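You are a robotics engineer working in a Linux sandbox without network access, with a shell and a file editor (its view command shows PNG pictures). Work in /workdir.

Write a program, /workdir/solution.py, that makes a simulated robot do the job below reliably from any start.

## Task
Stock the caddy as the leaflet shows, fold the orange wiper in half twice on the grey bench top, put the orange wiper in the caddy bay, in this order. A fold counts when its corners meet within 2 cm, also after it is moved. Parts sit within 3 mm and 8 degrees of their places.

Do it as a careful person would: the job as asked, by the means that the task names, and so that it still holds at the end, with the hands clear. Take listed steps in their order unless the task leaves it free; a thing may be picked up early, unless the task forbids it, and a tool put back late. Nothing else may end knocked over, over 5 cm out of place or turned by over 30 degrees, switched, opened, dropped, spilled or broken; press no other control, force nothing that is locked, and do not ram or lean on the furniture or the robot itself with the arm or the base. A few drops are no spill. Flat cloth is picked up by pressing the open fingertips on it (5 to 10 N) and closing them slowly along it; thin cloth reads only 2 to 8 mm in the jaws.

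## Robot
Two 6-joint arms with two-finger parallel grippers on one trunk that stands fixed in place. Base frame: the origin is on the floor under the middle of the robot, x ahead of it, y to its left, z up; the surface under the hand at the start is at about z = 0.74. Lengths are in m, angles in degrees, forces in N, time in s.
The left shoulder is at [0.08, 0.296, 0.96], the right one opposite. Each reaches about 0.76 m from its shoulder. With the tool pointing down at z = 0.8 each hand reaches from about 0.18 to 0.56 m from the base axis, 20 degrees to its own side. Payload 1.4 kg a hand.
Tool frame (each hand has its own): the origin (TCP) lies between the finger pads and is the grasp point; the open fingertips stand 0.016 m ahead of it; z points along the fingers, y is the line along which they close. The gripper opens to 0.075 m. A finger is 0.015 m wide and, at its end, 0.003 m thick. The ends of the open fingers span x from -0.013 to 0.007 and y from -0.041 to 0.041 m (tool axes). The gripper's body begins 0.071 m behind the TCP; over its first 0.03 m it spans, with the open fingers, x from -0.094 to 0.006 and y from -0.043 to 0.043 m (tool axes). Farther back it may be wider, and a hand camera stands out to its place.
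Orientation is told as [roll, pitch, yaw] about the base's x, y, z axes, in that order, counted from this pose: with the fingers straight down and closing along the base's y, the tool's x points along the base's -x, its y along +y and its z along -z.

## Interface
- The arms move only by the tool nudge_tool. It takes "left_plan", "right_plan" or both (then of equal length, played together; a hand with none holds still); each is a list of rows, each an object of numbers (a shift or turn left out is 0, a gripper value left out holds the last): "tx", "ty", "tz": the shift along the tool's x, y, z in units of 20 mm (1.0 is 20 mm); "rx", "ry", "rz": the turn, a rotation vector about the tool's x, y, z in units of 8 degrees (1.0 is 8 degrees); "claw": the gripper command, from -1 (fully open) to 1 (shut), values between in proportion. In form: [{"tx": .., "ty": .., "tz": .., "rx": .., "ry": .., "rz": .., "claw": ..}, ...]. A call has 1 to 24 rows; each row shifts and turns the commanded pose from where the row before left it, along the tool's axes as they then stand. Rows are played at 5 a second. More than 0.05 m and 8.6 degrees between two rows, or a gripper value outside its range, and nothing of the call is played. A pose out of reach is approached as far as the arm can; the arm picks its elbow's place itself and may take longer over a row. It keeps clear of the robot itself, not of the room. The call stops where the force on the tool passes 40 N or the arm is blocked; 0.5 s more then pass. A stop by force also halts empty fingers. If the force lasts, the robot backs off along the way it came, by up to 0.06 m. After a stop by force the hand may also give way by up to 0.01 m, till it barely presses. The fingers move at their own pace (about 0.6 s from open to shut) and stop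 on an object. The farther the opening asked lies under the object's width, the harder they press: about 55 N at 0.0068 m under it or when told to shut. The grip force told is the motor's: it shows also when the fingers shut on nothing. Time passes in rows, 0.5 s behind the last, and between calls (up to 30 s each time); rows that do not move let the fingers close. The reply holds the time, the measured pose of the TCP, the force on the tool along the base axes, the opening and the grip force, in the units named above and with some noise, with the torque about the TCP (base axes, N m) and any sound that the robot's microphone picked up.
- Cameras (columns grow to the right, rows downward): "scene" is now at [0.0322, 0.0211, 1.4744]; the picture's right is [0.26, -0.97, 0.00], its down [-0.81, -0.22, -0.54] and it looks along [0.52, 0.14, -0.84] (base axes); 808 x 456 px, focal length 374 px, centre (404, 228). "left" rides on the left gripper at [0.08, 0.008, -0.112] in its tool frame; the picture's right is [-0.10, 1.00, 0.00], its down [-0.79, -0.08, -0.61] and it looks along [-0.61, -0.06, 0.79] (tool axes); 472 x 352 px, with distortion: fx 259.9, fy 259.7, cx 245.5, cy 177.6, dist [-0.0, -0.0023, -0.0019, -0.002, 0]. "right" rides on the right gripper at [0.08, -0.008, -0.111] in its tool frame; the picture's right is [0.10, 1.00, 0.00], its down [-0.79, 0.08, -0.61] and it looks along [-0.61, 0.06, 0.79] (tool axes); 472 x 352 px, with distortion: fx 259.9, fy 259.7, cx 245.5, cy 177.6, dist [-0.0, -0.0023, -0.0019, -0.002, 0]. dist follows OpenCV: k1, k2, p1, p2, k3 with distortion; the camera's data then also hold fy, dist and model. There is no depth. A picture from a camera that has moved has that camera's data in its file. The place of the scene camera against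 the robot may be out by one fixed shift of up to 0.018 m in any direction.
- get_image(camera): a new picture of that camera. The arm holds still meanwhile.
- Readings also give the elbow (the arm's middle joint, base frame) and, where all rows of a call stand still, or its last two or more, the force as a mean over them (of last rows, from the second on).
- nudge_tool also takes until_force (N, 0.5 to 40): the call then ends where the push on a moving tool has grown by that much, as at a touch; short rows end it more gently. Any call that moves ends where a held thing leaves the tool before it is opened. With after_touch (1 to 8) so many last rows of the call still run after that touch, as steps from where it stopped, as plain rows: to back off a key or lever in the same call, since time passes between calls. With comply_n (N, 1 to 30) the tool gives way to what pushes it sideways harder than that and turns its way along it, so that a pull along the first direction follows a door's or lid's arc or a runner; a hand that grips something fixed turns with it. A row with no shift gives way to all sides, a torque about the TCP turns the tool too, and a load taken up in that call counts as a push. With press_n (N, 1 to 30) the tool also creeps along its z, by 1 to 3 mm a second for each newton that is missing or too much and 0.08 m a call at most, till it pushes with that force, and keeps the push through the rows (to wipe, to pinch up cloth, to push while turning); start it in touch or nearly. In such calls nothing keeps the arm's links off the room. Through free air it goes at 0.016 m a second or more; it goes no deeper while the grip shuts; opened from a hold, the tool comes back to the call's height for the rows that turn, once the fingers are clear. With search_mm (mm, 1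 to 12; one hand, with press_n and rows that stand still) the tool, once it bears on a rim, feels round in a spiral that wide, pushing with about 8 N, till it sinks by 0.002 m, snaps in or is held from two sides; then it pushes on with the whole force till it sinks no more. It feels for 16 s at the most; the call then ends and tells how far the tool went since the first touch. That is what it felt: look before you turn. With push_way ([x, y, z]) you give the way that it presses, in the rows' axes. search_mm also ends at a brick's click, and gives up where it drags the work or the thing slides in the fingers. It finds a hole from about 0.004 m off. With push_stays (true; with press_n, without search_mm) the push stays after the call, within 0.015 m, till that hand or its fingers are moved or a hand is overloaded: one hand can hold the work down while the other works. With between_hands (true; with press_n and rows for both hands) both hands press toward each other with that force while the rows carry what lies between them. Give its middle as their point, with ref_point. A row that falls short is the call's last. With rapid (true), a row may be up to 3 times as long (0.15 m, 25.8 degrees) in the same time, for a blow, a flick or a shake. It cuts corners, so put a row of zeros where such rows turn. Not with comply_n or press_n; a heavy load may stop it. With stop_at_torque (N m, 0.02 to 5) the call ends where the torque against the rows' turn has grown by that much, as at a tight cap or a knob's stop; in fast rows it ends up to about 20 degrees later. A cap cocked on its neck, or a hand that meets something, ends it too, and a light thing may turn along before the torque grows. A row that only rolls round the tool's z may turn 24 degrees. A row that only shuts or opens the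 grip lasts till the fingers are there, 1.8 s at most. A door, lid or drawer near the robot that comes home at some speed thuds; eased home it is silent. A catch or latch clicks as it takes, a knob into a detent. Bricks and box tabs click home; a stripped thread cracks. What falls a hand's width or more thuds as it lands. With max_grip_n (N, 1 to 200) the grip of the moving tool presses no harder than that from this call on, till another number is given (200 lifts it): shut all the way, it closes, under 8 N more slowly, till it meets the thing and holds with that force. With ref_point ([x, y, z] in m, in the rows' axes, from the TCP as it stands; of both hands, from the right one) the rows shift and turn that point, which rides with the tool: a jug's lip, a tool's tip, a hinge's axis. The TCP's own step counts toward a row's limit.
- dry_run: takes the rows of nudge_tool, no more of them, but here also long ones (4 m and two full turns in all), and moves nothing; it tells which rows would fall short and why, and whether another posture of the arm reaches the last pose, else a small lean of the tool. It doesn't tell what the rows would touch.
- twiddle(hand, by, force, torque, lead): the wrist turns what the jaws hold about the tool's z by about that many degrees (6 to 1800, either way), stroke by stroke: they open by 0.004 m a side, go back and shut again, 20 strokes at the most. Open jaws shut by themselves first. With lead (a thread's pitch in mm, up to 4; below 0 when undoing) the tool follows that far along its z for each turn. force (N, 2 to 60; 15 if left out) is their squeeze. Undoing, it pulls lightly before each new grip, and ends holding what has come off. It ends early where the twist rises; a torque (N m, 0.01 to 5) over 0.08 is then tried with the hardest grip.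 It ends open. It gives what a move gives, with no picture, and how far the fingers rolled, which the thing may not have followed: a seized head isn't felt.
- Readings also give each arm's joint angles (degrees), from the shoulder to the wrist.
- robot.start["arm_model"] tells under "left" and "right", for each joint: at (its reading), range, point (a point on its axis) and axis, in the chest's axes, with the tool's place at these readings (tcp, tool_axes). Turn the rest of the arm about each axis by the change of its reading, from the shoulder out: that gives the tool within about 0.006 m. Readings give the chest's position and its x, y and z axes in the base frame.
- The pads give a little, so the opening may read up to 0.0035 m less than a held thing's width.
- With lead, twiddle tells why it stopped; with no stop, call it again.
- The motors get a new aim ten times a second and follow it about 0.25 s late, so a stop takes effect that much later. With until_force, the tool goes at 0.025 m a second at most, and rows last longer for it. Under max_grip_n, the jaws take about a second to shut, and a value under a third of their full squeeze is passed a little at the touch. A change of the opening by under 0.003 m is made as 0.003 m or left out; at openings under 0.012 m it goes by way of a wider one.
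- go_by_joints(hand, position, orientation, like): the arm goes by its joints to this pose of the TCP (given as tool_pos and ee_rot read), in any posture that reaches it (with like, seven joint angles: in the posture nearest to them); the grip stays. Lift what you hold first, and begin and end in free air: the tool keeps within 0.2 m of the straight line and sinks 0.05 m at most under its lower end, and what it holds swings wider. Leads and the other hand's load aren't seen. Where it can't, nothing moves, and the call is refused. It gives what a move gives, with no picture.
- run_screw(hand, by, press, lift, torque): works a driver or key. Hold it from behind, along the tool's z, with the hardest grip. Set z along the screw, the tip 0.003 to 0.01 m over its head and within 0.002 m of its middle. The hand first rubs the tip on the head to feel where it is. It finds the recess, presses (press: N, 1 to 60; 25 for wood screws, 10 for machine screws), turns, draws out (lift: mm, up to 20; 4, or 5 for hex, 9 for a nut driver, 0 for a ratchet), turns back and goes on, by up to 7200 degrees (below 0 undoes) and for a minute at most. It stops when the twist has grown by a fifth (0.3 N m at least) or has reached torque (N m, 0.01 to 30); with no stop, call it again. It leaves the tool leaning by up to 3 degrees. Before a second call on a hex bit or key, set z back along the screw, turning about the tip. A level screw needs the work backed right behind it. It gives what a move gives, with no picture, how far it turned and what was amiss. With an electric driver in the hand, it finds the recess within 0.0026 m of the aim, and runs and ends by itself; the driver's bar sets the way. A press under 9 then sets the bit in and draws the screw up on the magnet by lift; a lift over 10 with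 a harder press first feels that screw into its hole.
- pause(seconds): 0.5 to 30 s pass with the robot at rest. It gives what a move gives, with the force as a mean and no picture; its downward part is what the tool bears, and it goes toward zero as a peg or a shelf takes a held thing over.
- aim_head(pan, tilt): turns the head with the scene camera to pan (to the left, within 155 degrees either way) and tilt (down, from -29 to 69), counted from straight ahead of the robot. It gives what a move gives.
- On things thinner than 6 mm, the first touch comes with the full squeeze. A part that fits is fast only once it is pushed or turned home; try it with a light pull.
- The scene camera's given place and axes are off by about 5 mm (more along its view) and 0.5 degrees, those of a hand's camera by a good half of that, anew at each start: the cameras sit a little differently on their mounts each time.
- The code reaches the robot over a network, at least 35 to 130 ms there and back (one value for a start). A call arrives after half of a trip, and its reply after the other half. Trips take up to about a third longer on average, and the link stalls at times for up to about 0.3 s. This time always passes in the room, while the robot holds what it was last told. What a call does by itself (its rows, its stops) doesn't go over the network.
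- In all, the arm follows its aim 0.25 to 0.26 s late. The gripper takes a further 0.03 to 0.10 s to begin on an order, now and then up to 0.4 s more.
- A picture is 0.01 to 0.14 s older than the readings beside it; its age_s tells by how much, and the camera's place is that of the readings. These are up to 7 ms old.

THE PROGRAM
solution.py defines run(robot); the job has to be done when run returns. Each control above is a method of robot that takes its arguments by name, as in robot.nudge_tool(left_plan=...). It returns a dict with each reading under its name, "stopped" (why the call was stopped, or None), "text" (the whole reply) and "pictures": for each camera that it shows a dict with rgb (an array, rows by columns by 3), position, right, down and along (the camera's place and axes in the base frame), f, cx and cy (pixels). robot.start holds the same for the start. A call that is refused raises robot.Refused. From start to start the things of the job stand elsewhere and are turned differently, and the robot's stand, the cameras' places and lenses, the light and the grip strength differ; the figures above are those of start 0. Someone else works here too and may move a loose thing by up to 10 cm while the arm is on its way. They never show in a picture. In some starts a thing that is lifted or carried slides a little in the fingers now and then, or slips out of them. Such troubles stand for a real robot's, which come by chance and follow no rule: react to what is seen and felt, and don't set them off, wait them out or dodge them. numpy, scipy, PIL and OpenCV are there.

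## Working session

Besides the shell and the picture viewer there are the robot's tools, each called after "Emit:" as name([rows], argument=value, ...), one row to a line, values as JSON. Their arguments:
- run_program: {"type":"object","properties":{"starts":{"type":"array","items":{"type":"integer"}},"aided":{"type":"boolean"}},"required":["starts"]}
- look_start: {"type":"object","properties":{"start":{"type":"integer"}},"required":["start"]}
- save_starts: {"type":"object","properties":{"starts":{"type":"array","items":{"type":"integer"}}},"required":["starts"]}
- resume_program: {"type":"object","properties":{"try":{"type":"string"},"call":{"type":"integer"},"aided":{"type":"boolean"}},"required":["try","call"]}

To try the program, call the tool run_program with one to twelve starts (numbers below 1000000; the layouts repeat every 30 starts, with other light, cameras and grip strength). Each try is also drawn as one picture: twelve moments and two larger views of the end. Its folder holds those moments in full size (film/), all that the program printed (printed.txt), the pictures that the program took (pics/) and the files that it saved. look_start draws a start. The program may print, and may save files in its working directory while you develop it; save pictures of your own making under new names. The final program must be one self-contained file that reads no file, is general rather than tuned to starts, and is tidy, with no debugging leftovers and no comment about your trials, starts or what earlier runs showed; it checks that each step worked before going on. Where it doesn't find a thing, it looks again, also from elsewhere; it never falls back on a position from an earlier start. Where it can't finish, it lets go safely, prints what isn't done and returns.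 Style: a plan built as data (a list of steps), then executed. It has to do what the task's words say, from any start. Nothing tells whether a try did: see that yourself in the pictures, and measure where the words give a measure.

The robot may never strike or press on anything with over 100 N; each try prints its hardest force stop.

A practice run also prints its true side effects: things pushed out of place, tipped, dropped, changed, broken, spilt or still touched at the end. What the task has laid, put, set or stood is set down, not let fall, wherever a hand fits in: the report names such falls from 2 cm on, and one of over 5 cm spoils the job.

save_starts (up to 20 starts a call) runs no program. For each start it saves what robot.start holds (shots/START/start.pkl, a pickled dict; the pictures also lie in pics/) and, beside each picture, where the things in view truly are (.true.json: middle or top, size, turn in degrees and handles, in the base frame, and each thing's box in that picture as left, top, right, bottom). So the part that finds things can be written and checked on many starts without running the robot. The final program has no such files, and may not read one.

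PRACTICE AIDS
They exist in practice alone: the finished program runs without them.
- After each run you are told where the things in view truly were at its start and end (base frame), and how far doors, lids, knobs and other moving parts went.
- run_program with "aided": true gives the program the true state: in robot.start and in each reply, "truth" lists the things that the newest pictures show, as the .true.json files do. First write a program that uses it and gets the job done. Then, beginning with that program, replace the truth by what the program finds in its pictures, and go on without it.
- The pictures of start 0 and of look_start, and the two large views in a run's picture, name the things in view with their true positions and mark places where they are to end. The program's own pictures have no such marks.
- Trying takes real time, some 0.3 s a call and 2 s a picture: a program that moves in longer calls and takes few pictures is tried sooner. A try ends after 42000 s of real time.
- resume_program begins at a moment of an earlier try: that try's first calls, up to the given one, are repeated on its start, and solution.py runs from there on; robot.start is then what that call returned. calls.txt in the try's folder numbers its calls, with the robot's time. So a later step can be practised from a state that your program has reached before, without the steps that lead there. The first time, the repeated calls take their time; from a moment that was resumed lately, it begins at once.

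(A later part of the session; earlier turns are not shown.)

Emit:
run_program(starts=[3,5,6,9,25,26], aided=true)

```text
start 3: the program ran to its end; ended at 64 s after 55 calls; force stops 0; side effects: none; picture: runs/007_start3/film.png
truly, at the start (base frame, m): oil bottle middle [0.387, 0.395, 0.784], turned -43.0 degrees; spirit bottle middle [0.698, 0.391, 0.778], turned 142.0 degrees; grease pot middle [0.318, 0.297, 0.764], turned -92.0 degrees; polish bottle middle [0.565, 0.319, 0.774], turned 123.0 degrees; swab tube middle [0.467, 0.314, 0.78], turned 97.0 degrees; brass brush middle [0.62, 0.351, 0.781], turned -60.0 degrees; go gauge middle [0.36, 0.285, 0.773], turned -116.0 degrees; loupe middle [0.678, 0.327, 0.761], turned 93.0 degrees; no-go gauge middle [0.41, 0.291, 0.773], turned -69.0 degrees; bristle brush middle [0.571, 0.239, 0.781], turned -63.0 degrees; orange wiper middle [0.599, -0.229, 0.763], its own corners [[0.594, -0.241, 0.742], [0.592, -0.314, 0.741], [0.639, -0.219, 0.741], [0.57, -0.114, 0.741]], 22% lying open; grey bench top top [0.648, -0.11, 0.74], turned -90.0 degrees; caddy bay top [0.448, 0.105, 0.744], turned -90.0 degrees; care caddy middle [0.498, 0.105, 0.752], turned -90.0 degrees
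truly, at the end (base frame, m): oil bottle middle [0.387, 0.395, 0.784], turned -43.0 degrees; spirit bottle middle [0.698, 0.391, 0.778], turned 142.0 degrees; grease pot middle [0.318, 0.297, 0.764], turned -92.0 degrees; polish bottle middle [0.565, 0.319, 0.774], turned 123.0 degrees; swab tube middle [0.467, 0.314, 0.78], turned 97.0 degrees; brass brush middle [0.62, 0.351, 0.781], turned -60.0 degrees; go gauge middle [0.36, 0.285, 0.773], turned -116.0 degrees; loupe middle [0.678, 0.327, 0.761], turned 93.0 degrees; no-go gauge middle [0.41, 0.291, 0.773], turned -69.0 degrees; bristle brush middle [0.571, 0.239, 0.781], turned -63.0 degrees; orange wiper middle [0.599, -0.229, 0.763], its own corners [[0.594, -0.241, 0.742], [0.592, -0.314, 0.741], [0.639, -0.219, 0.741], [0.57, -0.114, 0.741]], 22% lying open; grey bench top top [0.648, -0.11, 0.74], turned -90.0 degrees; caddy bay top [0.448, 0.105, 0.744], turned -90.0 degrees

start 5: the program ran to its end; ended at 65 s after 55 calls; force stops 0; side effects: none; picture: runs/007_start5/film.png
truly, at the start (base frame, m): oil bottle middle [0.484, 0.358, 0.784], turned 125.0 degrees; spirit bottle middle [0.522, 0.534, 0.778], turned -100.0 degrees; grease pot middle [0.558, 0.401, 0.764], turned -142.0 degrees; polish bottle middle [0.389, 0.493, 0.774], turned 100.0 degrees; swab tube middle [0.729, 0.411, 0.78], turned -170.0 degrees; brass brush middle [0.505, 0.45, 0.781], turned -93.0 degrees; go gauge middle [0.408, 0.442, 0.773], turned -98.0 degrees; loupe middle [0.614, 0.388, 0.761], turned 88.0 degrees; no-go gauge middle [0.298, 0.451, 0.773], turned -85.0 degrees; bristle brush middle [0.367, 0.337, 0.781], turned -95.0 degrees; orange wiper middle [0.541, -0.046, 0.763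], its own corners [[0.544, -0.053, 0.743], [0.485, -0.125, 0.741], [0.559, -0.022, 0.741], [0.564, 0.069, 0.741]], 24% lying open; caddy bay top [0.398, 0.205, 0.744], turned -90.0 degrees; care caddy middle [0.448, 0.205, 0.752], turned -90.0 degrees
truly, at the end (base frame, m): oil bottle middle [0.484, 0.358, 0.784], turned 125.0 degrees; spirit bottle middle [0.522, 0.534, 0.778], turned -100.0 degrees; grease pot middle [0.558, 0.401, 0.764], turned -142.0 degrees; polish bottle middle [0.389, 0.493, 0.774], turned 100.0 degrees; swab tube middle [0.729, 0.411, 0.78], turned -170.0 degrees; brass brush middle [0.505, 0.45, 0.781], turned -93.0 degrees; go gauge middle [0.408, 0.442, 0.773], turned -98.0 degrees; loupe middle [0.614, 0.388, 0.761], turned 88.0 degrees; no-go gauge middle [0.298, 0.451, 0.773], turned -85.0 degrees; bristle brush middle [0.367, 0.337, 0.781], turned -95.0 degrees; orange wiper middle [0.541, -0.046, 0.763], its own corners [[0.544, -0.053, 0.743], [0.485, -0.125, 0.741], [0.559, -0.022, 0.741], [0.564, 0.069, 0.741]], 24% lying open; grey bench top top [0.598, -0.01, 0.74], turned -90.0 degrees; caddy bay top [0.398, 0.205, 0.744], turned -90.0 degrees

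start 6: the program ran to its end; ended at 62 s after 55 calls; force stops 0; side effects: none; picture: runs/007_start6/film.png
truly, at the start (base frame, m): oil bottle middle [0.556, 0.306, 0.784], turned 54.0 degrees; spirit bottle middle [0.795, 0.426, 0.778], turned -130.0 degrees; grease pot middle [0.399, 0.462, 0.764], turned -112.0 degrees; polish bottle middle [0.328, 0.315, 0.774], turned -159.0 degrees; swab tube middle [0.443, 0.383, 0.78], turned 158.0 degrees; brass brush middle [0.502, 0.376, 0.781], turned -59.0 degrees; go gauge middle [0.495, 0.333, 0.773], turned -95.0 degrees; loupe middle [0.649, 0.418, 0.761], turned 76.0 degrees; no-go gauge middle [0.351, 0.364, 0.773], turned -58.0 degrees; bristle brush middle [0.405, 0.322, 0.781], turned -78.0 degrees; orange wiper middle [0.6, -0.101, 0.763], its own corners [[0.59, -0.102, 0.742], [0.541, -0.19, 0.746], [0.63, -0.075, 0.759], [0.63, 0.018, 0.744]], 25% lying open; caddy bay top [0.448, 0.155, 0.744], turned -90.0 degrees; care caddy middle [0.498, 0.155, 0.752], turned -90.0 degrees
truly, at the end (base frame, m): oil bottle middle [0.556, 0.306, 0.784], turned 54.0 degrees; spirit bottle middle [0.795, 0.426, 0.778], turned -130.0 degrees; grease pot middle [0.399, 0.462, 0.764], turned -112.0 degrees; polish bottle middle [0.328, 0.315, 0.774], turned -159.0 degrees; swab tube middle [0.443, 0.383, 0.78], turned 158.0 degrees; brass brush middle [0.502, 0.376, 0.781], turned -59.0 degrees; go gauge middle [0.495, 0.333, 0.773], turned -95.0 degrees; loupe middle [0.649, 0.418, 0.761], turned 76.0 degrees; no-go gauge middle [0.351, 0.364, 0.773], turned -58.0 degrees; bristle brush middle [0.405, 0.322, 0.781], turned -78.0 degrees; orange wiper middle [0.6, -0.101, 0.763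], its own corners [[0.59, -0.102, 0.742], [0.541, -0.19, 0.746], [0.63, -0.075, 0.759], [0.63, 0.018, 0.744]], 25% lying open; grey bench top top [0.648, -0.06, 0.74], turned -90.0 degrees; caddy bay top [0.448, 0.155, 0.744], turned -90.0 degrees

start 9: the program ran to its end; ended at 59 s after 55 calls; force stops 0; side effects: none; picture: runs/007_start9/film.png
truly, at the start (base frame, m): oil bottle middle [0.505, 0.22, 0.784], turned -8.0 degrees; spirit bottle middle [0.382, 0.401, 0.778], turned -30.0 degrees; grease pot middle [0.639, 0.079, 0.764], turned -62.0 degrees; polish bottle middle [0.56, 0.309, 0.774], turned -44.0 degrees; swab tube middle [0.635, 0.394, 0.78], turned 127.0 degrees; brass brush middle [0.564, 0.258, 0.781], turned -62.0 degrees; go gauge middle [0.303, 0.233, 0.773], turned -108.0 degrees; loupe middle [0.336, 0.288, 0.761], turned 58.0 degrees; no-go gauge middle [0.379, 0.255, 0.773], turned -85.0 degrees; bristle brush middle [0.423, 0.197, 0.781], turned -123.0 degrees; orange wiper middle [0.468, -0.257, 0.761], its own corners [[0.459, -0.256, 0.741], [0.394, -0.328, 0.741], [0.495, -0.233, 0.742], [0.492, -0.137, 0.742]], 22% lying open; grey bench top top [0.598, -0.16, 0.74], turned -90.0 degrees; caddy bay top [0.398, 0.055, 0.744], turned -90.0 degrees; care caddy middle [0.448, 0.055, 0.752], turned -90.0 degrees
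truly, at the end (base frame, m): oil bottle middle [0.505, 0.22, 0.784], turned -8.0 degrees; spirit bottle middle [0.382, 0.401, 0.778], turned -30.0 degrees; grease pot middle [0.639, 0.079, 0.764], turned -62.0 degrees; polish bottle middle [0.56, 0.309, 0.774], turned -44.0 degrees; swab tube middle [0.635, 0.394, 0.78], turned 127.0 degrees; brass brush middle [0.564, 0.258, 0.781], turned -62.0 degrees; go gauge middle [0.303, 0.233, 0.773], turned -108.0 degrees; loupe middle [0.336, 0.288, 0.761], turned 58.0 degrees; no-go gauge middle [0.379, 0.255, 0.773], turned -85.0 degrees; bristle brush middle [0.423, 0.197, 0.781], turned -123.0 degrees; orange wiper middle [0.468, -0.257, 0.761], its own corners [[0.459, -0.256, 0.741], [0.394, -0.328, 0.741], [0.495, -0.233, 0.742], [0.492, -0.137, 0.742]], 22% lying open; grey bench top top [0.598, -0.16, 0.74], turned -90.0 degrees; caddy bay top [0.398, 0.055, 0.744], turned -90.0 degrees

start 25: the program ran to its end; ended at 59 s after 55 calls; force stops 0; side effects: none; picture: runs/007_start25/film.png
truly, at the start (base frame, m): oil bottle middle [0.507, 0.265, 0.784], turned -85.0 degrees; spirit bottle middle [0.41, 0.229, 0.778], turned -69.0 degrees; grease pot middle [0.462, 0.385, 0.764], turned 4.0 degrees; polish bottle middle [0.58, 0.252, 0.774], turned -128.0 degrees; swab tube middle [0.555, 0.142, 0.78], turned 46.0 degrees; brass brush middle [0.453, 0.217, 0.781], turned -90.0 degrees; go gauge middle [0.301, 0.254, 0.773], turned -85.0 degrees; loupe middle [0.197, 0.29, 0.761], turned 62.0 degrees; no-go gauge middle [0.254, 0.328, 0.773], turned -67.0 degrees; bristle brush middle [0.225, 0.215, 0.781], turned -93.0 degrees; orange wiper middle [0.373, -0.197, 0.763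], its own corners [[0.375, -0.222, 0.741], [0.304, -0.263, 0.741], [0.411, -0.177, 0.748], [0.425, -0.092, 0.741]], 23% lying open; grey bench top top [0.498, -0.16, 0.74], turned -90.0 degrees; caddy bay top [0.298, 0.055, 0.744], turned -90.0 degrees; care caddy middle [0.348, 0.055, 0.752], turned -90.0 degrees; leaflet middle [0.707, -0.02, 0.873], turned -88.0 degrees
truly, at the end (base frame, m): oil bottle middle [0.507, 0.265, 0.784], turned -85.0 degrees; spirit bottle middle [0.41, 0.229, 0.778], turned -69.0 degrees; grease pot middle [0.462, 0.385, 0.764], turned 4.0 degrees; polish bottle middle [0.58, 0.252, 0.774], turned -128.0 degrees; swab tube middle [0.555, 0.142, 0.78], turned 46.0 degrees; brass brush middle [0.453, 0.217, 0.781], turned -90.0 degrees; go gauge middle [0.301, 0.254, 0.773], turned -85.0 degrees; loupe middle [0.197, 0.29, 0.761], turned 62.0 degrees; no-go gauge middle [0.254, 0.328, 0.773], turned -67.0 degrees; bristle brush middle [0.225, 0.215, 0.781], turned -93.0 degrees; orange wiper middle [0.373, -0.197, 0.763], its own corners [[0.375, -0.222, 0.741], [0.304, -0.263, 0.741], [0.411, -0.177, 0.748], [0.425, -0.092, 0.741]], 23% lying open; grey bench top top [0.498, -0.16, 0.74], turned -90.0 degrees; caddy bay top [0.298, 0.055, 0.744], turned -90.0 degrees

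start 26: the program ran to its end; ended at 61 s after 55 calls; force stops 0; side effects: none; picture: runs/007_start26/film.png
truly, at the start (base frame, m): oil bottle middle [0.48, 0.257, 0.784], turned 119.0 degrees; spirit bottle middle [0.368, 0.434, 0.778], turned 107.0 degrees; grease pot middle [0.608, 0.391, 0.764], turned 1.0 degrees; polish bottle middle [0.231, 0.301, 0.774], turned 7.0 degrees; swab tube middle [0.418, 0.316, 0.78], turned -35.0 degrees; brass brush middle [0.465, 0.327, 0.781], turned -86.0 degrees; go gauge middle [0.245, 0.236, 0.773], turned -112.0 degrees; loupe middle [0.287, 0.336, 0.761], turned -118.0 degrees; no-go gauge middle [0.387, 0.257, 0.773], turned -82.0 degrees; bristle brush middle [0.332, 0.294, 0.781], turned -99.0 degrees; orange wiper middle [0.504, -0.201, 0.762], its own corners [[0.5, -0.184, 0.741], [0.433, -0.261, 0.741], [0.527, -0.2, 0.741], [0.549, -0.098, 0.742]], 23% lying open; grey bench top top [0.548, -0.11, 0.74], turned -90.0 degrees; caddy bay top [0.348, 0.105, 0.744], turned -90.0 degrees; care caddy middle [0.398, 0.105, 0.752], turned -90.0 degrees
truly, at the end (base frame, m): oil bottle middle [0.48, 0.257, 0.784], turned 119.0 degrees; spirit bottle middle [0.368, 0.434, 0.778], turned 107.0 degrees; grease pot middle [0.608, 0.391, 0.764], turned 1.0 degrees; polish bottle middle [0.231, 0.301, 0.774], turned 7.0 degrees; swab tube middle [0.418, 0.316, 0.78], turned -35.0 degrees; brass brush middle [0.465, 0.327, 0.781], turned -86.0 degrees; go gauge middle [0.245, 0.236, 0.773], turned -112.0 degrees; loupe middle [0.287, 0.336, 0.761], turned -118.0 degrees; no-go gauge middle [0.387, 0.257, 0.773], turned -82.0 degrees; bristle brush middle [0.332, 0.294, 0.781], turned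 -99.0 degrees; orange wiper middle [0.504, -0.201, 0.762], its own corners [[0.5, -0.184, 0.741], [0.433, -0.261, 0.741], [0.527, -0.2, 0.741], [0.549, -0.098, 0.742]], 23% lying open; grey bench top top [0.548, -0.11, 0.74], turned -90.0 degrees; caddy bay top [0.348, 0.105, 0.744], turned -90.0 degrees
```

```bash
cd /workdir/dev; cat ../runs/007_start*/log.txt | cut -c1-330 | grep -v scene; sed -n '8,22p' ../runs/007_start9/moves.txt; cat > parts0.py <<'EOF'
from lib import *
import glob
from mont import mont
rows=[]
for run in ['007_start25','007_start9','007_start3']:
    fs=sorted(glob.glob(f'../runs/{run}/v*_left.pkl'))[7:]
    vs=[load_view(f) for f in fs]; ims=[]
    for k in KINDS:
        best=None
        for v in vs:
            c=np.array(v.truth[k.name]['centre']); uv=v.project(c); d=np.linalg.norm(c-v.eye)
            s=d+0.0008*abs(uv[0]-245)+(1 if not(20<uv[1]<150) else 0)
            if best is None or s<best[0]: best=(s,v,c)
        _,v,c=best; side=level(heading_of(c-v.eye)-90)
        A,B=np.meshgrid(np.arange(-.026,.026,.0003),np.arange(.11,-.025,-.0003))
        im=v.sample(v.project(at_height(c,BENCH_Z)+A[...,None]*side+B[...,None]*UP))
        ims.append(im.clip(0,255).astype('uint8')[...,::-1])
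    rows.append(np.hstack(ims))
cv2.imwrite('../view/v.png',np.vstack(rows))
EOF
python3 parts0.py
```

```text
[3s c3 t3.4] caddy [0.3584 0.0638] 0.2012961382279656 [0.348, 0.055, 0.752]
[38s c33 t41.8] cal 1.0434599835924256 [0.3571 0.0455] {'left': array([ 2.1067, -0.4553,  0.1291, -3.6128,  1.0953, -1.6122,  1.1683,  3.1428, -0.9689,  2.0875, -5.8666,  0.1228,  0.2238,  0.0383]), 'right': array([-3.283 ,  1.1011, -0.0806,  2.5681, -1.7706, -4.0563, -0.766 ,  4.611 , -0.7279,  3.8207, -1.1906,  0.1508, -0.0033
[3s c3 t3.8] caddy [0.3882 0.1134] 0.21133925954114977 [0.398, 0.105, 0.752]
[37s c33 t41.0] cal 0.8529891704290851 [0.4068 0.1023] {'left': array([-0.2626,  0.0536,  0.1376, -1.214 , -0.296 ,  2.3045, -0.1399,  4.2016, -2.3283,  5.8211, -1.4766, -0.0256,  0.4099,  0.151 ]), 'right': array([-1.1441,  0.717 ,  0.0094, -0.2583, -0.4112, -2.5507,  0.219 ,  3.9716, -0.4364,  3.2141, -3.4723,  0.0558, -0.3691
[3s c3 t4.1] caddy [0.5169 0.1093] 0.38701918921803946 [0.498, 0.105, 0.752]
[34s c33 t38.5] cal 0.8790328707353879 [0.5053 0.0928] {'left': array([ 0.665 ,  0.0439, -0.0442, -1.57  , -0.7707,  2.8209,  0.3686,  3.1911,  1.2067,  1.5092, -0.3263, -0.4272,  0.1352,  0.0566]), 'right': array([-1.9118,  1.3555, -0.3872,  1.8376,  0.5418,  1.7203, -0.7447,  4.8198,  0.0557,  4.7808, -0.7329, -0.1166,  0.1554
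[3s c3 t4.1] caddy [0.45   0.2067] 1.0983203684041583 [0.448, 0.205, 0.752]
[37s c33 t41.8] cal 0.9187507871225623 [0.4483 0.2095] {'left': array([-1.3326,  0.0025,  0.2621,  0.7334, -0.9411,  1.6426,  0.1505,  2.5482, -1.4953,  4.5602, -2.9769, -0.0404,  0.2268,  0.0306]), 'right': array([-0.6056,  0.2176,  0.1269, -0.7494, -2.8358, -1.3535,  0.9182,  2.4052, -1.319 ,  7.098 ,  2.9099, -0.0255,  0.2923
[3s c3 t4.2] caddy [0.4941 0.1665] -0.3067314175467557 [0.498, 0.155, 0.752]
[36s c33 t40.5] cal 0.7587501022649136 [0.5026 0.1534] {'left': array([ 0.4319,  0.5967, -0.4206,  0.1167,  1.4828,  1.391 , -0.2309,  3.1264,  0.9336,  2.9234,  8.2809, -0.5159,  0.1419, -0.0183]), 'right': array([-0.1495,  0.5868,  0.2643, -0.2231,  1.489 ,  0.3019, -0.2695,  4.5199,  0.8654,  1.3592,  3.5623, -0.009 , -0.1127
[3s c3 t3.4] caddy [0.4501 0.0504] 0.32732898175088615 [0.448, 0.055, 0.752]
[34s c33 t38.0] cal 0.8045508406924406 [0.4478 0.0585] {'left': array([-0.5193,  1.0826, -0.4309,  1.6412,  0.9775, -0.6365, -0.5398,  3.559 ,  1.2003,  4.9423, -3.3634,  0.2868,  0.1365,  0.0083]), 'right': array([-0.1807,  1.0445, -0.5402,  0.6147, -0.6955, -0.09  , -0.0556,  3.8728, -0.0976,  5.9396,  0.7383, -0.2511, -0.0665
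c14 t16.1 left at [0.4547 0.0306 0.8861] lag [ 0.9 -0.3 -3.5] 0.9 F [-1.4  0.5  0.1] open 0.075 {} None []
c16 t17.6 left at [ 0.3753 -0.0466  0.8839] lag [ 0.2 -0.8 -2.4] 0.6 F [-0.8  3.   0.2] open 0.075 {} None []
c18 t21.1 left at [0.2789 0.2893 1.1427] lag [ 1.1  0.7 -2.7] 0.4 F [ 0.4 -0.3  0.8] open 0.075 {} None []
c19 t24.3 right at [ 0.5052 -0.1054  0.8717] lag [ 2.4  4.2 -1. ] 0.6 F [-0.7 -0.9  0.2] open 0.075 {} None []
c21 t25.8 right at [ 0.4441 -0.1172  0.8795] lag [-0.2 -0.1  2. ] 0.4 F [ 1.6  0.7 -0.2] open 0.075 {} None []
c23 t27.6 right at [ 0.5249 -0.0631  0.8931] lag [-2.2  2.3 -2.9] 0.9 F [-2.5 -1.3 -0.5] open 0.075 {} None []
c25 t29.3 right at [ 0.471  -0.005   0.8765] lag [-0.2  1.6  6.1] 1.1 F [0.4 0.  0. ] open 0.075 {} None []
c27 t31.1 right at [0.4337 0.0627 0.8943] lag [-1.   1.2 -4.1] 0.7 F [-0.6 -1.8 -1. ] open 0.075 {} None []
c29 t32.8 right at [0.3572 0.0053 0.8785] lag [-3.   1.6  3. ] 1.1 F [0.5 0.2 0.5] open 0.075 {} None []
c31 t34.5 right at [0.3902 0.0609 0.8734] lag [-0.7  1.5 -2.7] 0.4 F [-0.8 -2.8 -0.1] open 0.075 {} None []
c33 t38.0 right at [ 0.2828 -0.2893  1.1443] lag [-2.8 -0.7 -4.3] 1.0 F [0.6 0.9 0.1] open 0.075 {} None []
c35 t41.8 left at [0.5046 0.2213 0.8775] lag [ 0.4 -1.4 -2.5] 1.1 F [-2.1 -0.2 -1.1] open 0.075 {} None []
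c37 t43.7 left at [0.3918 0.3838 0.8758] lag [-9.4 17.5 -1. ] 5.0 F [ 2.5 -5.9  1.9] open 0.0745 {} None []
c39 t46.4 left at [0.6229 0.0885 0.88  ] lag [-2.5 -2.4 -5. ] 0.8 F [-0.6  0.2 -0.7] open 0.075 {} None []
c41 t48.3 left at [0.5613 0.3094 0.8698] lag [-1.3 -0.4  5.2] 0.3 F [ 1.7 -0.2 -0.3] open 0.075 {} None []
```

View /workdir/view/v.png

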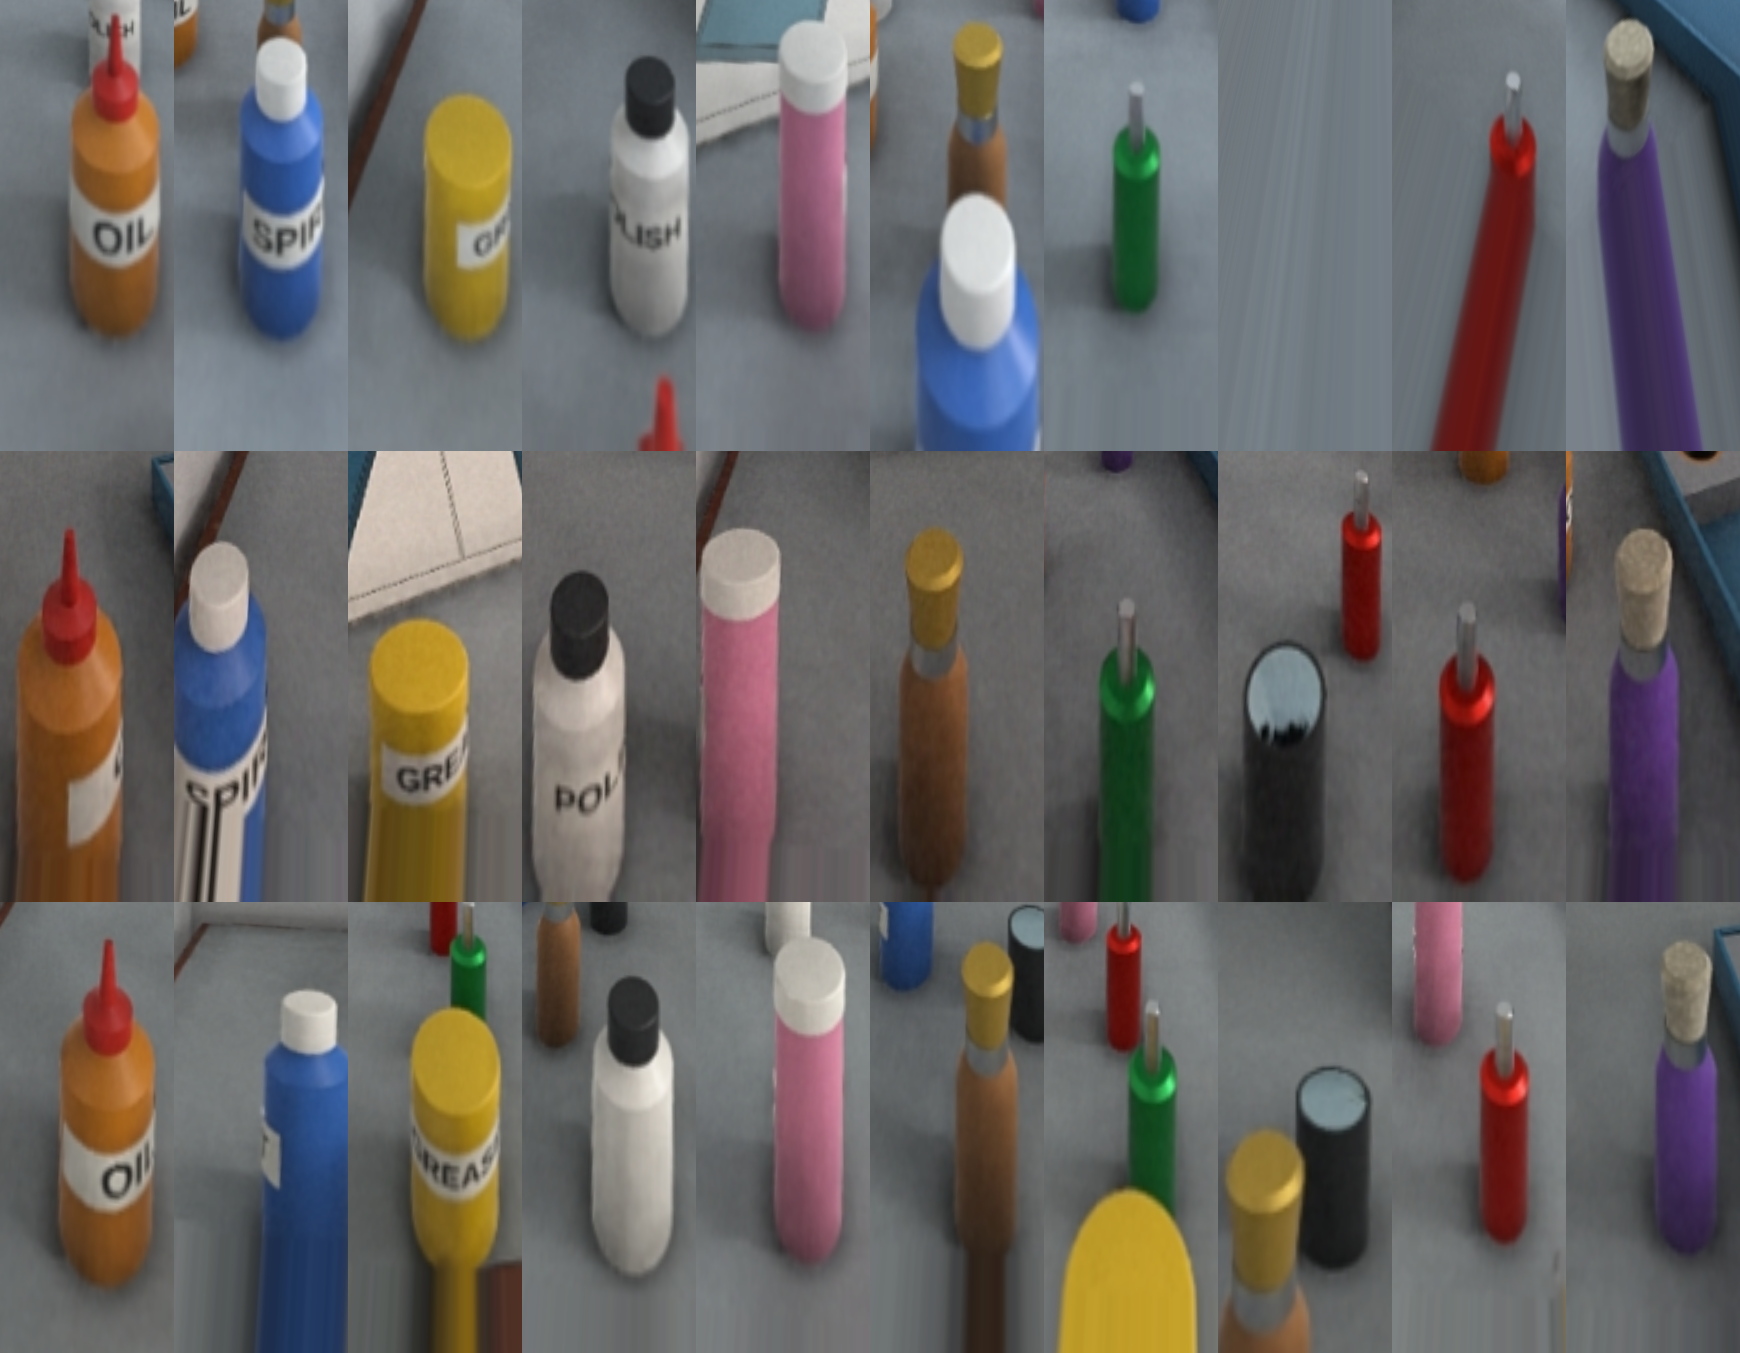

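```bash
cd /workdir/dev
python3 - <<'EOF'
s=open('src/30_deck.py').read()
s=s.replace("[[0.002, -0.0385, 0.0125], [0.002, 0.0385, 0.0125]]","[[0.005, -0.0385, 0.015], [0.005, 0.0385, 0.015]]")
s=s.replace("np.r_[np.zeros(6), 1.5, 3.0, np.zeros(6)]","np.r_[np.zeros(6), 0.5, 3.7, np.zeros(6)]").replace("2.5, 4, 1.5, 4.0,","2.5, 4, 1.0, 1.5,")
open('src/30_deck.py','w').write(s)
EOF
cat > src/25_things.py <<'EOF'
# ---------------------------------------------------------------- the caddy and its parts

CADDY_HALF = np.array([0.15, 0.10])
DECK_Z = BENCH_Z + 0.024
BAY_Z = BENCH_Z + 0.004
BAY_MIDDLE, BAY_HALF = np.array([-0.05, 0.0, 0.0]), 0.096

# How the parts' paints look beside a bench top of (128, 128, 128).
PAINTS = {
    "orange": (175, 90, 25), "blue": (40, 75, 160), "yellow": (180, 140, 20), "white": (195, 188, 180),
    "pink": (185, 90, 125), "brown": (125, 72, 38), "green": (18, 100, 35), "black": (35, 34, 34),
    "red": (145, 22, 22), "purple": (85, 40, 125), "gold": (165, 125, 35), "beige": (165, 145, 115),
    "lens": (140, 160, 170),
}


@dataclass(frozen=True)
class Kind:
    """A part as the leaflet shows it: the step it goes in at, its socket and its shape.

    The shape lists height, radius (both in mm) and the paint of the band that ends there,
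    from the foot up; the body's straight side is its first band after the foot's taper.
    """

    name: str
    step: int
    row: int
    column: int
    ring: float
    shape: tuple
    label: tuple = (0, 0)

    @property
    def socket(self):
        """The socket's mouth in the caddy's frame."""
        return np.array([(0.121, 0.072)[self.row], 0.037 * (2 - self.column), DECK_Z])

    @cached_property
    def heights(self):
        return np.array([band[0] for band in self.shape]) / 1000

    @cached_property
    def radii(self):
        return np.array([band[1] for band in self.shape]) / 1000

    @property
    def paint(self):
        return self.shape[2][2]

    @property
    def radius(self):
        return self.radii[2]

    @property
    def length(self):
        return self.heights[-1]

    def radius_at(self, heights):
        return np.interp(heights, self.heights, self.radii)


def body(paint, radius, height):
    return (0, radius - 2.5, None), (4, radius, paint), (height, radius, paint)


def brush(handle, bristles):
    return body(handle, 9, 49) + ((55, 6.5, handle), (63, 6.2, None), (81, 7.5, bristles), (82, 6.5, bristles),
                                  (82, 0, bristles))


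def gauge(paint):
    return body(paint, 7, 45) + ((48, 4.5, paint), (48, 2.4, paint), (65, 2.4, None), (65, 0, None))


KINDS = [
    Kind("oil bottle", 2, 0, 0, 0.0168, body("orange", 14, 52) + (
        (61, 7.5, "orange"), (69, 7.5, "red"), (71, 3, "red"), (88, 1.2, "red"), (88, 0, "red")), (22, 43)),
    Kind("spirit bottle", 2, 0, 1, 0.0158, body("blue", 13, 54) + (
        (62, 7.5, "blue"), (75, 7.5, "white"), (75, 0, "white")), (22, 43)),
    Kind("grease pot", 2, 0, 2, 0.0158, body("yellow", 13, 39) + (
        (39, 13.5, "yellow"), (49, 13.5, "yellow"), (49, 0, "yellow")), (19, 37)),
    Kind("polish bottle", 3, 0, 3, 0.0147, body("white", 12, 49) + (
        (56, 7.5, "white"), (69, 7.5, "black"), (69, 0, "black")), (24, 40)),
    Kind("swab tube", 3, 0, 4, 0.0127, body("pink", 10, 70) + (
        (70, 10.5, "pink"), (80, 10.5, "white"), (80, 0, "white")), (28, 55)),
    Kind("brass brush", 4, 1, 0, 0.0117, brush("brown", "gold")),
    Kind("go gauge", 4, 1, 1, 0.0097, gauge("green")),
    Kind("loupe", 4, 1, 2, 0.0137, body("black", 11, 42) + ((42, 9.5, "black"), (42, 0, "lens"))),
    Kind("no-go gauge", 5, 1, 3, 0.0097, gauge("red")),
    Kind("bristle brush", 5, 1, 4, 0.0118, brush("purple", "beige")),
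]


@dataclass
class Part:
    """Where a part is: the middle of its foot and the unit vector toward its top."""

    kind: Kind
    foot: np.ndarray
    axis: np.ndarray = field(default_factory=UP.copy)
    seated: bool = False

    @property
    def middle(self):
        return self.foot + self.axis * self.kind.length / 2

    @property
    def tilt(self):
        return np.degrees(np.arccos(np.clip(self.axis[2], -1, 1)))

    def moved(self, motion):
        return Part(self.kind, carry(motion, self.foot), motion[:3, :3] @ self.axis)

    def distance(self, points):
        """How far points lie outside the part."""
        offsets = points - self.foot
        along = offsets @ self.axis
        aside = np.sqrt(np.maximum((offsets**2).sum(-1) - along**2, 0))
        kind = self.kind
        wide = kind.radii > kind.radius - 0.001
        stages = (kind.radii.max(), kind.heights[wide].max() + 0.003), (kind.radii[4:].max(), kind.length)
        gaps = [(aside - radius, np.maximum(along - top, -along)) for radius, top in stages]
        return np.min([np.minimum(np.maximum(a, b), 0) + np.hypot(np.maximum(a, 0), np.maximum(b, 0))
                       for a, b in gaps], 0)


def caddy_pose(x, y, heading):
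    """The caddy's frame: on the floor under its middle, x toward the deck."""
    return pose_of([x, y, 0], Rotation.from_euler("z", heading, degrees=True).as_matrix())


EOF
python3 - <<'EOF'
s=open('src/00_head.py').read()
s=s.replace("from itertools","from functools import cached_property\nfrom itertools")
open('src/00_head.py','w').write(s)
s=open('src/30_deck.py').read()
s=s.replace('rings = [kind for kind in KINDS if np.ptp(kind.colour) > 0]','rings = [kind for kind in KINDS if kind.paint not in ("white", "black")]')
s=s.replace("np.repeat([kind.colour for kind in rings], count, 0)","np.repeat([PAINTS[kind.paint] for kind in rings], count, 0)")
open('src/30_deck.py','w').write(s)
EOF
cat > src/35_parts.py <<'EOF'
# ---------------------------------------------------------------- finding parts


def brightness(rgb):
    return np.log(np.asarray(rgb, np.float32) + 20).mean(-1, keepdims=True)


class PaintMaps:
    """For each paint, how much each pixel of a view looks like it: 1 at best, 0 like the bench."""

    def __init__(self, view, bench):
        self.view, self.maps = view, {}
        rgb = blurred(view.rgb, 0.7) * np.float32(128 / bench)
        shrink = 4 if view.tool is None else 12
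        light = brightness(rgb)
        plain = (np.linalg.norm(tint(rgb), axis=-1) < 0.15) & (np.abs(light[..., 0] - np.log(148)) < 0.55)
        small = cv2.resize(np.where(plain, light[..., 0], np.float32(np.log(148))), None, fx=1 / shrink,
                           fy=1 / shrink, interpolation=cv2.INTER_AREA)
        around = cv2.resize(ndimage.median_filter(small, 9), rgb.shape[1::-1])
        self.features = np.concatenate([tint(rgb), light - around[..., None]], -1)

    def __getitem__(self, paint):
        if paint not in self.maps:
            hue = tint(PAINTS[paint])
            scale = np.float32([1, 1, 1, 0.3 if np.linalg.norm(hue) > 0.3 else 0.8])
            want = np.r_[hue, brightness(PAINTS[paint]) - np.log(148)].astype(np.float32) * scale
            seen = self.features * scale
            share = seen @ want / (want @ want)
            stray = ((seen**2).sum(-1) - share**2 * (want @ want)) / (want @ want + 0.1)
            self.maps[paint] = np.clip(1 - (1 - share) ** 2 - 8 * stray, -0.3, 1).astype(np.float32)
        return self.maps[paint]


def across_view(feet, axes, eye, height):
    """At parts' axes: the directions toward the eye and to the side, and how steeply it looks down."""
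    sight = unit(eye - feet - axes * height)
    steep = (sight * axes).sum(-1, keepdims=True)
    toward = unit(sight - steep * axes)
    return toward, np.cross(axes, toward), steep[..., 0]


def match_part(maps, kind, feet, axes, hidden=None):
    """How well the kind's paints fit a view at each of these places: about 1 at best."""
    view = maps.view
    toward, side, steep = across_view(feet, axes, view.eye, kind.length / 2)
    flat = np.sqrt(1 - steep**2)

    def values(paint, spots):
        height, radius, angle = np.array(spots).T[..., None]
        points = (feet[:, None] + axes[..., None, :] * height
                  + radius * (np.cos(angle) * toward[:, None] + np.sin(angle) * side[:, None]))
        pixels = view.project(points)
        seen = view.inside(pixels) if hidden is None else view.inside(pixels) & ~hidden(pixels)
        return view.sample(pixels, maps[paint]) * seen

    total, area = np.zeros(len(feet)), np.zeros(len(feet))
    for (low, inner, _), (high, outer, paint) in zip(kind.shape, kind.shape[1:]):
        if paint is None:
            continue
        shares = (np.arange(count := 1 + int((high - low) / 9)) + 0.5) / count
        spots = [((low + s * (high - low)) / 1000, (inner + s * (outer - inner)) / 1000, angle)
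                 for s in shares if not kind.label[0] < low + s * (high - low) < kind.label[1]
                 for angle in ((-0.6, 0, 0.6) if outer else (0, 1.6, 3.1, 4.7))]
        if spots:
            facing = (inner + outer) * (high - low) * flat + np.pi / 2 * (inner**2 - outer**2) * steep
            facing = np.maximum(facing, 0) * (1 if paint == kind.paint else 2)
            total += facing * values(paint, spots).mean(1)
            area += facing
    blur = 2.5 * np.linalg.norm(view.eye - feet.mean(0)) / view.focal[0]
    beside = [(share * kind.heights[2], kind.radius + 0.002 + blur, angle)
              for share in (0.3, 0.6, 0.9) for angle in (-np.pi / 2, np.pi / 2)]
    return total / np.maximum(area, 1e-6) - 0.8 * np.maximum(values(kind.paint, beside), 0).mean(1)


def best_places(maps, kind, chart, allowed, count=4):
    """The places on the bench where the kind best fits standing, each with its score."""
    feet = chart.points(BENCH_Z)
    view = maps.view
    low = view.sample(view.project(feet + UP * kind.heights[2] * 0.35), maps[kind.paint])
    likely = allowed & ndimage.binary_dilation(low > 0.3, iterations=3)
    scores = np.full(chart.shape, -1.0)
    cells = np.argwhere(likely)
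    for batch in np.array_split(cells, 1 + len(cells) // 20000):
        if len(batch):
            scores[tuple(batch.T)] = match_part(maps, kind, feet[tuple(batch.T)], UP)
    tops = np.argwhere((scores == ndimage.maximum_filter(scores, 9)) & (scores > 0.15))
    tops = sorted(map(tuple, tops), key=lambda cell: -scores[cell])[:count]
    return [(scores[cell], feet[cell]) for cell in tops]


def part_outline(part, view, pose):
    """Points on a part's outline in a view, as height, x and y about its axis; outward normals."""
    kind, frame = part.kind, frame_about(part)
    toward, side, _ = across_view(part.foot, part.axis, pose[:3, 3], kind.length / 2)
    heights = np.concatenate([np.arange(low + 0.001, high - 0.0005, 0.002) for low, high, narrower in
                              zip(kind.heights, kind.heights[1:], -np.diff(kind.radii)) if abs(narrower) < 0.002])
    near = np.linalg.norm(np.cross(pose[:3, 3] - part.foot, part.axis))
    points, outward = [], []
    for sign in (-1, 1):
        radii = kind.radius_at(heights)[:, None]
        normal = unit(sign * side + toward * radii / near)
        points.append(part.foot + heights[:, None] * part.axis + radii * normal)
        outward.append(normal)
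    points, outward = np.concatenate(points), np.concatenate(outward)
    pixels, normals = image_normals(view, points, part.axis, pose)
    normals *= np.sign(((view.project(points + 1e-3 * outward, pose) - pixels) * normals).sum(1, keepdims=True))
    around = level(np.arange(0, 360, 5.0)) @ frame[:3, :3].T
    up = unit(np.diff(view.project(part.foot + np.outer([0, kind.length], part.axis), pose), axis=0)[0])
    turns = np.radians(np.linspace(-60, 60, 13))[:, None]
    for rims, sign in ((slice(0, 2), -1), (slice(-3, -1), 1)):
        rim = (part.foot + kind.heights[rims, None, None] * part.axis + kind.radii[rims, None, None] * around)
        rim = rim.reshape(-1, 3)
        ways = sign * (np.cos(turns) * up + np.sin(turns) * [up[1], -up[0]])
        points = np.r_[points, rim[(view.project(rim, pose) @ ways.T).argmax(0)]]
        normals = np.r_[normals, ways]
    return carry(np.linalg.inv(frame), points), normals


def frame_about(part):
    x = unit(np.cross([0.3, 0.9, 0.1] if abs(part.axis[2]) > 0.5 else UP, part.axis))
    return pose_of(part.foot, np.stack([x, np.cross(part.axis, x), part.axis], 1))


def edge_marks(view, pixels, normals, reach):
    """The sharpest change of colour along each normal, and whether there is one."""
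    steps = np.arange(-reach, reach + 0.1, 0.5)
    inner, outer = (view.sample(pixels[:, None] + (steps + aside)[:, None] * normals[:, None], view.smooth)
                    for aside in (-0.8, 0.8))
    change = inner - outer
    change -= 0.5 * change.mean(-1, keepdims=True)
    offsets, strength, found = peaks(np.linalg.norm(change, axis=-1), steps)
    return pixels + offsets[:, None] * normals, found & (strength > 4) & view.inside(pixels, 4)


def fit_part(part, sights, prior, reaches=(6, 4, 2.5, 1.5)):
    """Fit a part's outline to views; returns the part and the share of the outline that was seen.

    sights lists a view, its camera's pose and a test for pixels hidden in it; prior(part) gives
    the misses, in standard deviations, of what else is known.
    """
    share = 0.0
    for reach in reaches:
        frame, marks, count = frame_about(part), [], 0
        for view, pose, hidden in sights:
            points, normals = part_outline(part, view, pose)
            pixels = view.project(carry(frame, points), pose)
            seen, found = edge_marks(view, pixels, normals, reach)
            free = view.inside(pixels, 4) & ~hidden(pixels)
            count += free.sum()
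            marks.append((view, pose, points[found & free], seen[found & free], normals[found & free]))

        def placed(five):
            return frame @ small_motion(np.r_[five[:3] / 1000, np.radians(five[3:]), 0])

        def edge_misses(pose_now):
            return np.concatenate([((view.project(carry(pose_now, points), pose) - seen) * normals).sum(1)
                                   for view, pose, points, seen, normals in marks])

        def misses(five):
            now = placed(five)
            edges = edge_misses(now)
            soft = np.sign(edges) * reach / 3 * np.sqrt(np.log1p((edges * 3 / reach) ** 2))
            return np.r_[soft, prior(Part(part.kind, now[:3, 3], now[:3, 2]))]

        best = placed(least_squares(misses, np.zeros(5), diff_step=None, max_nfev=12).x)
        part = Part(part.kind, best[:3, 3], best[:3, 2])
        share = (np.abs(edge_misses(best)) < 1.0).sum() / max(count, 30)
    return part, share


def standing_on(z, spread=0.0008):
    """What is known of a part that stands on a level surface."""
    return lambda part: np.r_[(part.foot[2] - z) / spread, part.axis[:2] / np.radians(0.3)]


def cover(view, pose, hand=None, parts=(), grow=2):
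    """A test for pixels that a hand's own fingers or these parts take up in a view."""
    mask = np.zeros(view.rgb.shape[:2], np.uint8)
    solids = []
    if hand is not None:
        tool, opening = hand
        for side in (-1, 1):
            solids.append(carry(tool, [(x, side * (opening / 2 + out), z) for z, far_x, thick in FINGER_SHAPE
                                       for x in (0.007, far_x) for out in (0, thick)]))
        solids.append(carry(tool, list(product((-0.094, 0.008), (-0.06, 0.06), (-0.062, -0.1)))))
    around = level(np.arange(0, 360, 20.0))
    for part in parts:
        rings = [around * radius + UP * height for height, radius in zip(part.kind.heights, part.kind.radii)]
        solids += [carry(frame_about(part), np.r_[low, high]) for low, high in zip(rings, rings[1:])]
    for solid in solids:
        if ((solid - pose[:3, 3]) @ pose[:3, 2] > 0.01).all():
            cv2.fillConvexPoly(mask, cv2.convexHull(np.round(view.project(solid, pose)).astype(np.int32)), 1)
    mask = cv2.dilate(mask, np.ones((2 * grow + 1,) * 2, np.uint8))

    def hidden(pixels):
        cells = np.clip(np.round(pixels), 0, np.array(mask.shape[::-1]) - 1).astype(int)
        return mask[cells[..., 1], cells[..., 0]] > 0

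    return hidden


EOF
python3 - <<'EOF'
s=open('src/20_view.py').read()
s=s.replace('''    def project(self''','''    @cached_property
    def smooth(self):
        return blurred(self.rgb, 0.7)

    def project(self''',1)
open('src/20_view.py','w').write(s)
EOF
python3 build.py; cat > tu.py <<'EOF'
from lib import *
import glob,pickle,time
from mont import mont
def runcal(run):
    return pickle.load(open(sorted(glob.glob(f'../runs/{run}/s*_cal.pkl'))[0],'rb'))
def to_mine(run,truth,caddy=None):
    caddy=runcal(run)['caddy'] if caddy is None else caddy
    c=truth['care caddy']; return caddy@np.linalg.inv(caddy_pose(*c['centre'][:2],c['yaw']+90))
def true_part(k,truth,M): return Part(k,carry(M,at_height(truth[k.name]['centre'],truth[k.name]['foot_top_z'][0])))
def crop(v,part,marks=True,sc=4,pose=None):
    pose=v.pose if pose is None else pose
    pts,n=part_outline(part,v,pose); uv=v.project(carry(frame_about(part),pts),pose)
    c=uv.mean(0); z=min(6,400/(np.ptp(uv,axis=0).max()+14)); 
    up=unit(np.diff(v.project(part.foot+np.outer([0,.05],part.axis),pose),axis=0)[0]); A=np.array([[-up[1],up[0]],[-up[0],-up[1]]])*z
    Mx=np.c_[A,np.array([85,210])-A@c]; im=cv2.warpAffine(v.rgb,Mx,(170,420),flags=cv2.INTER_CUBIC).clip(0,255).astype('uint8')[...,::-1].copy()
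    if marks:
        for q in uv@A.T+Mx[:,2]: cv2.circle(im,(int(round(q[0])),int(round(q[1]))),1,(0,255,0),-1)
        toward,side,_=across_view(part.foot,part.axis,pose[:3,3],.03)
        for h,r in zip(part.kind.heights[2:],part.kind.radii[2:]):
            q=v.project(part.foot+h*part.axis+r*toward,pose)@A.T+Mx[:,2]; cv2.circle(im,(int(round(q[0])),int(round(q[1]))),1,(255,255,0),-1)
    return im
EOF
cat > parts1.py <<'EOF'
from tu import *
rows=[];errs=[]
for run in ['007_start25','007_start26','007_start3','007_start5','007_start6','007_start9']:
    vs=[load_view(f) for f in sorted(glob.glob(f'../runs/{run}/v*_left.pkl'))[7:]]; ims=[]; M=to_mine(run,vs[0].truth)
    P=[true_part(k,vs[0].truth,M) for k in KINDS]
    for p in P:
        best=None
        for v in vs:
            hid=cover(v,v.pose,(v.tool,v.opening),[q for q in P if np.linalg.norm(q.foot-v.eye)<np.linalg.norm(p.foot-v.eye)])
            pts,_=part_outline(p,v,v.pose); uv=v.project(carry(frame_about(p),pts)); fr=(v.inside(uv)&~hid(uv)).mean()
            s=np.linalg.norm(p.middle-v.eye)+(1-fr)*1.5
            if best is None or s<best[0]: best=(s,v,hid)
        _,v,hid=best
        q,sh=fit_part(p,[(v,v.pose,hid)],standing_on(BENCH_Z)); errs.append(np.r_[(q.foot-p.foot)*1e3,sh])
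        ims.append(crop(v,q))
    rows.append(np.hstack(ims)); print(run,np.round(np.array(errs[-10:]).T,1))
cv2.imwrite('../view/v.png',np.vstack(rows[1:4]))
EOF
time python3 parts1.py
```

```text
007_start25 [[-2.  -3.  -0.8 -3.5 -2.7  1.9 -3.5  0.  -3.6  0.3]
 [ 3.9  1.8  1.8  2.2  4.3  3.7  2.7  0.   0.5  0.7]
 [ 0.6  0.2 -0.1  0.2  0.1  0.1 -0.3  0.   0.1  0.1]
 [ 0.7  0.5  0.1  0.5  0.5  0.6  1.   0.   0.6  0.6]]
007_start26 [[-2.7 -2.8 -5.1 -0.9 -3.6 -4.3 -0.7 -4.  -3.3 -4.2]
 [ 0.3  5.6  3.8  0.7  1.5  2.  -0.5  1.3  2.6  2.7]
 [ 0.9  0.   0.1  0.1  0.1  0.   0.2  0.1 -0.1  0.6]
 [ 0.7  0.1  0.4  0.4  0.5  0.3  0.7  0.7  0.9  0.7]]
007_start3 [[-2.3 -4.4 -0.7 -2.3 -4.8 -0.1 -5.1 -4.2 -5.1 -4.5]
 [ 4.7  5.4 -1.7  5.1  2.4 -0.9  1.1  6.8  1.1  1.6]
 [ 0.2  0.3  0.1  0.2  0.2 -0.   0.3  0.3 -0.2  0.4]
 [ 0.5  0.5  0.5  0.5  0.5  0.2  0.9  0.8  0.8  0.5]]
007_start5 [[-3.2 -0.6 -0.8 -2.5  0.4 -1.1 -4.6 -1.1 -1.5  1. ]
 [ 2.9  3.4  1.6  2.1 -1.2  2.4  2.1  2.8  4.1 -0.2]
 [ 0.8  0.2  0.1  0.2  0.3  0.3  0.3  0.6  0.3  0.1]
 [ 0.7  0.5  0.5  0.5  0.6  0.5  0.9  0.8  0.7  0.5]]
007_start6 [[-1.7 -1.6 -0.9  0.4 -2.  -2.1 -2.1 -1.  -2.   0.9]
 [ 3.1  7.7  5.3  0.8  2.9  2.8  2.6  4.8  1.7  2.5]
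 [ 0.8  0.6  0.2  0.2 -0.   0.4  0.2  0.4  0.3  0.5]
 [ 0.8  0.7  0.6  0.6  0.1  0.7  0.8  0.9  0.8  0.5]]
007_start9 [[-3.7 -4.1 -2.3 -3.2 -1.3 -0.5 -4.3 -2.3 -4.4 -2.9]
 [ 1.   3.1  4.6  2.2  2.1  2.8  0.2  3.3  1.7 -0.9]
 [ 1.1  0.2  0.6  0.3  0.1  0.8  0.2  0.3  0.3  0.4]
 [ 0.9  0.5  0.7  0.5  0.4  0.5  0.8  0.7  0.8  0.6]]
real	0m3.170s
user	0m3.209s
sys	0m0.072s
```

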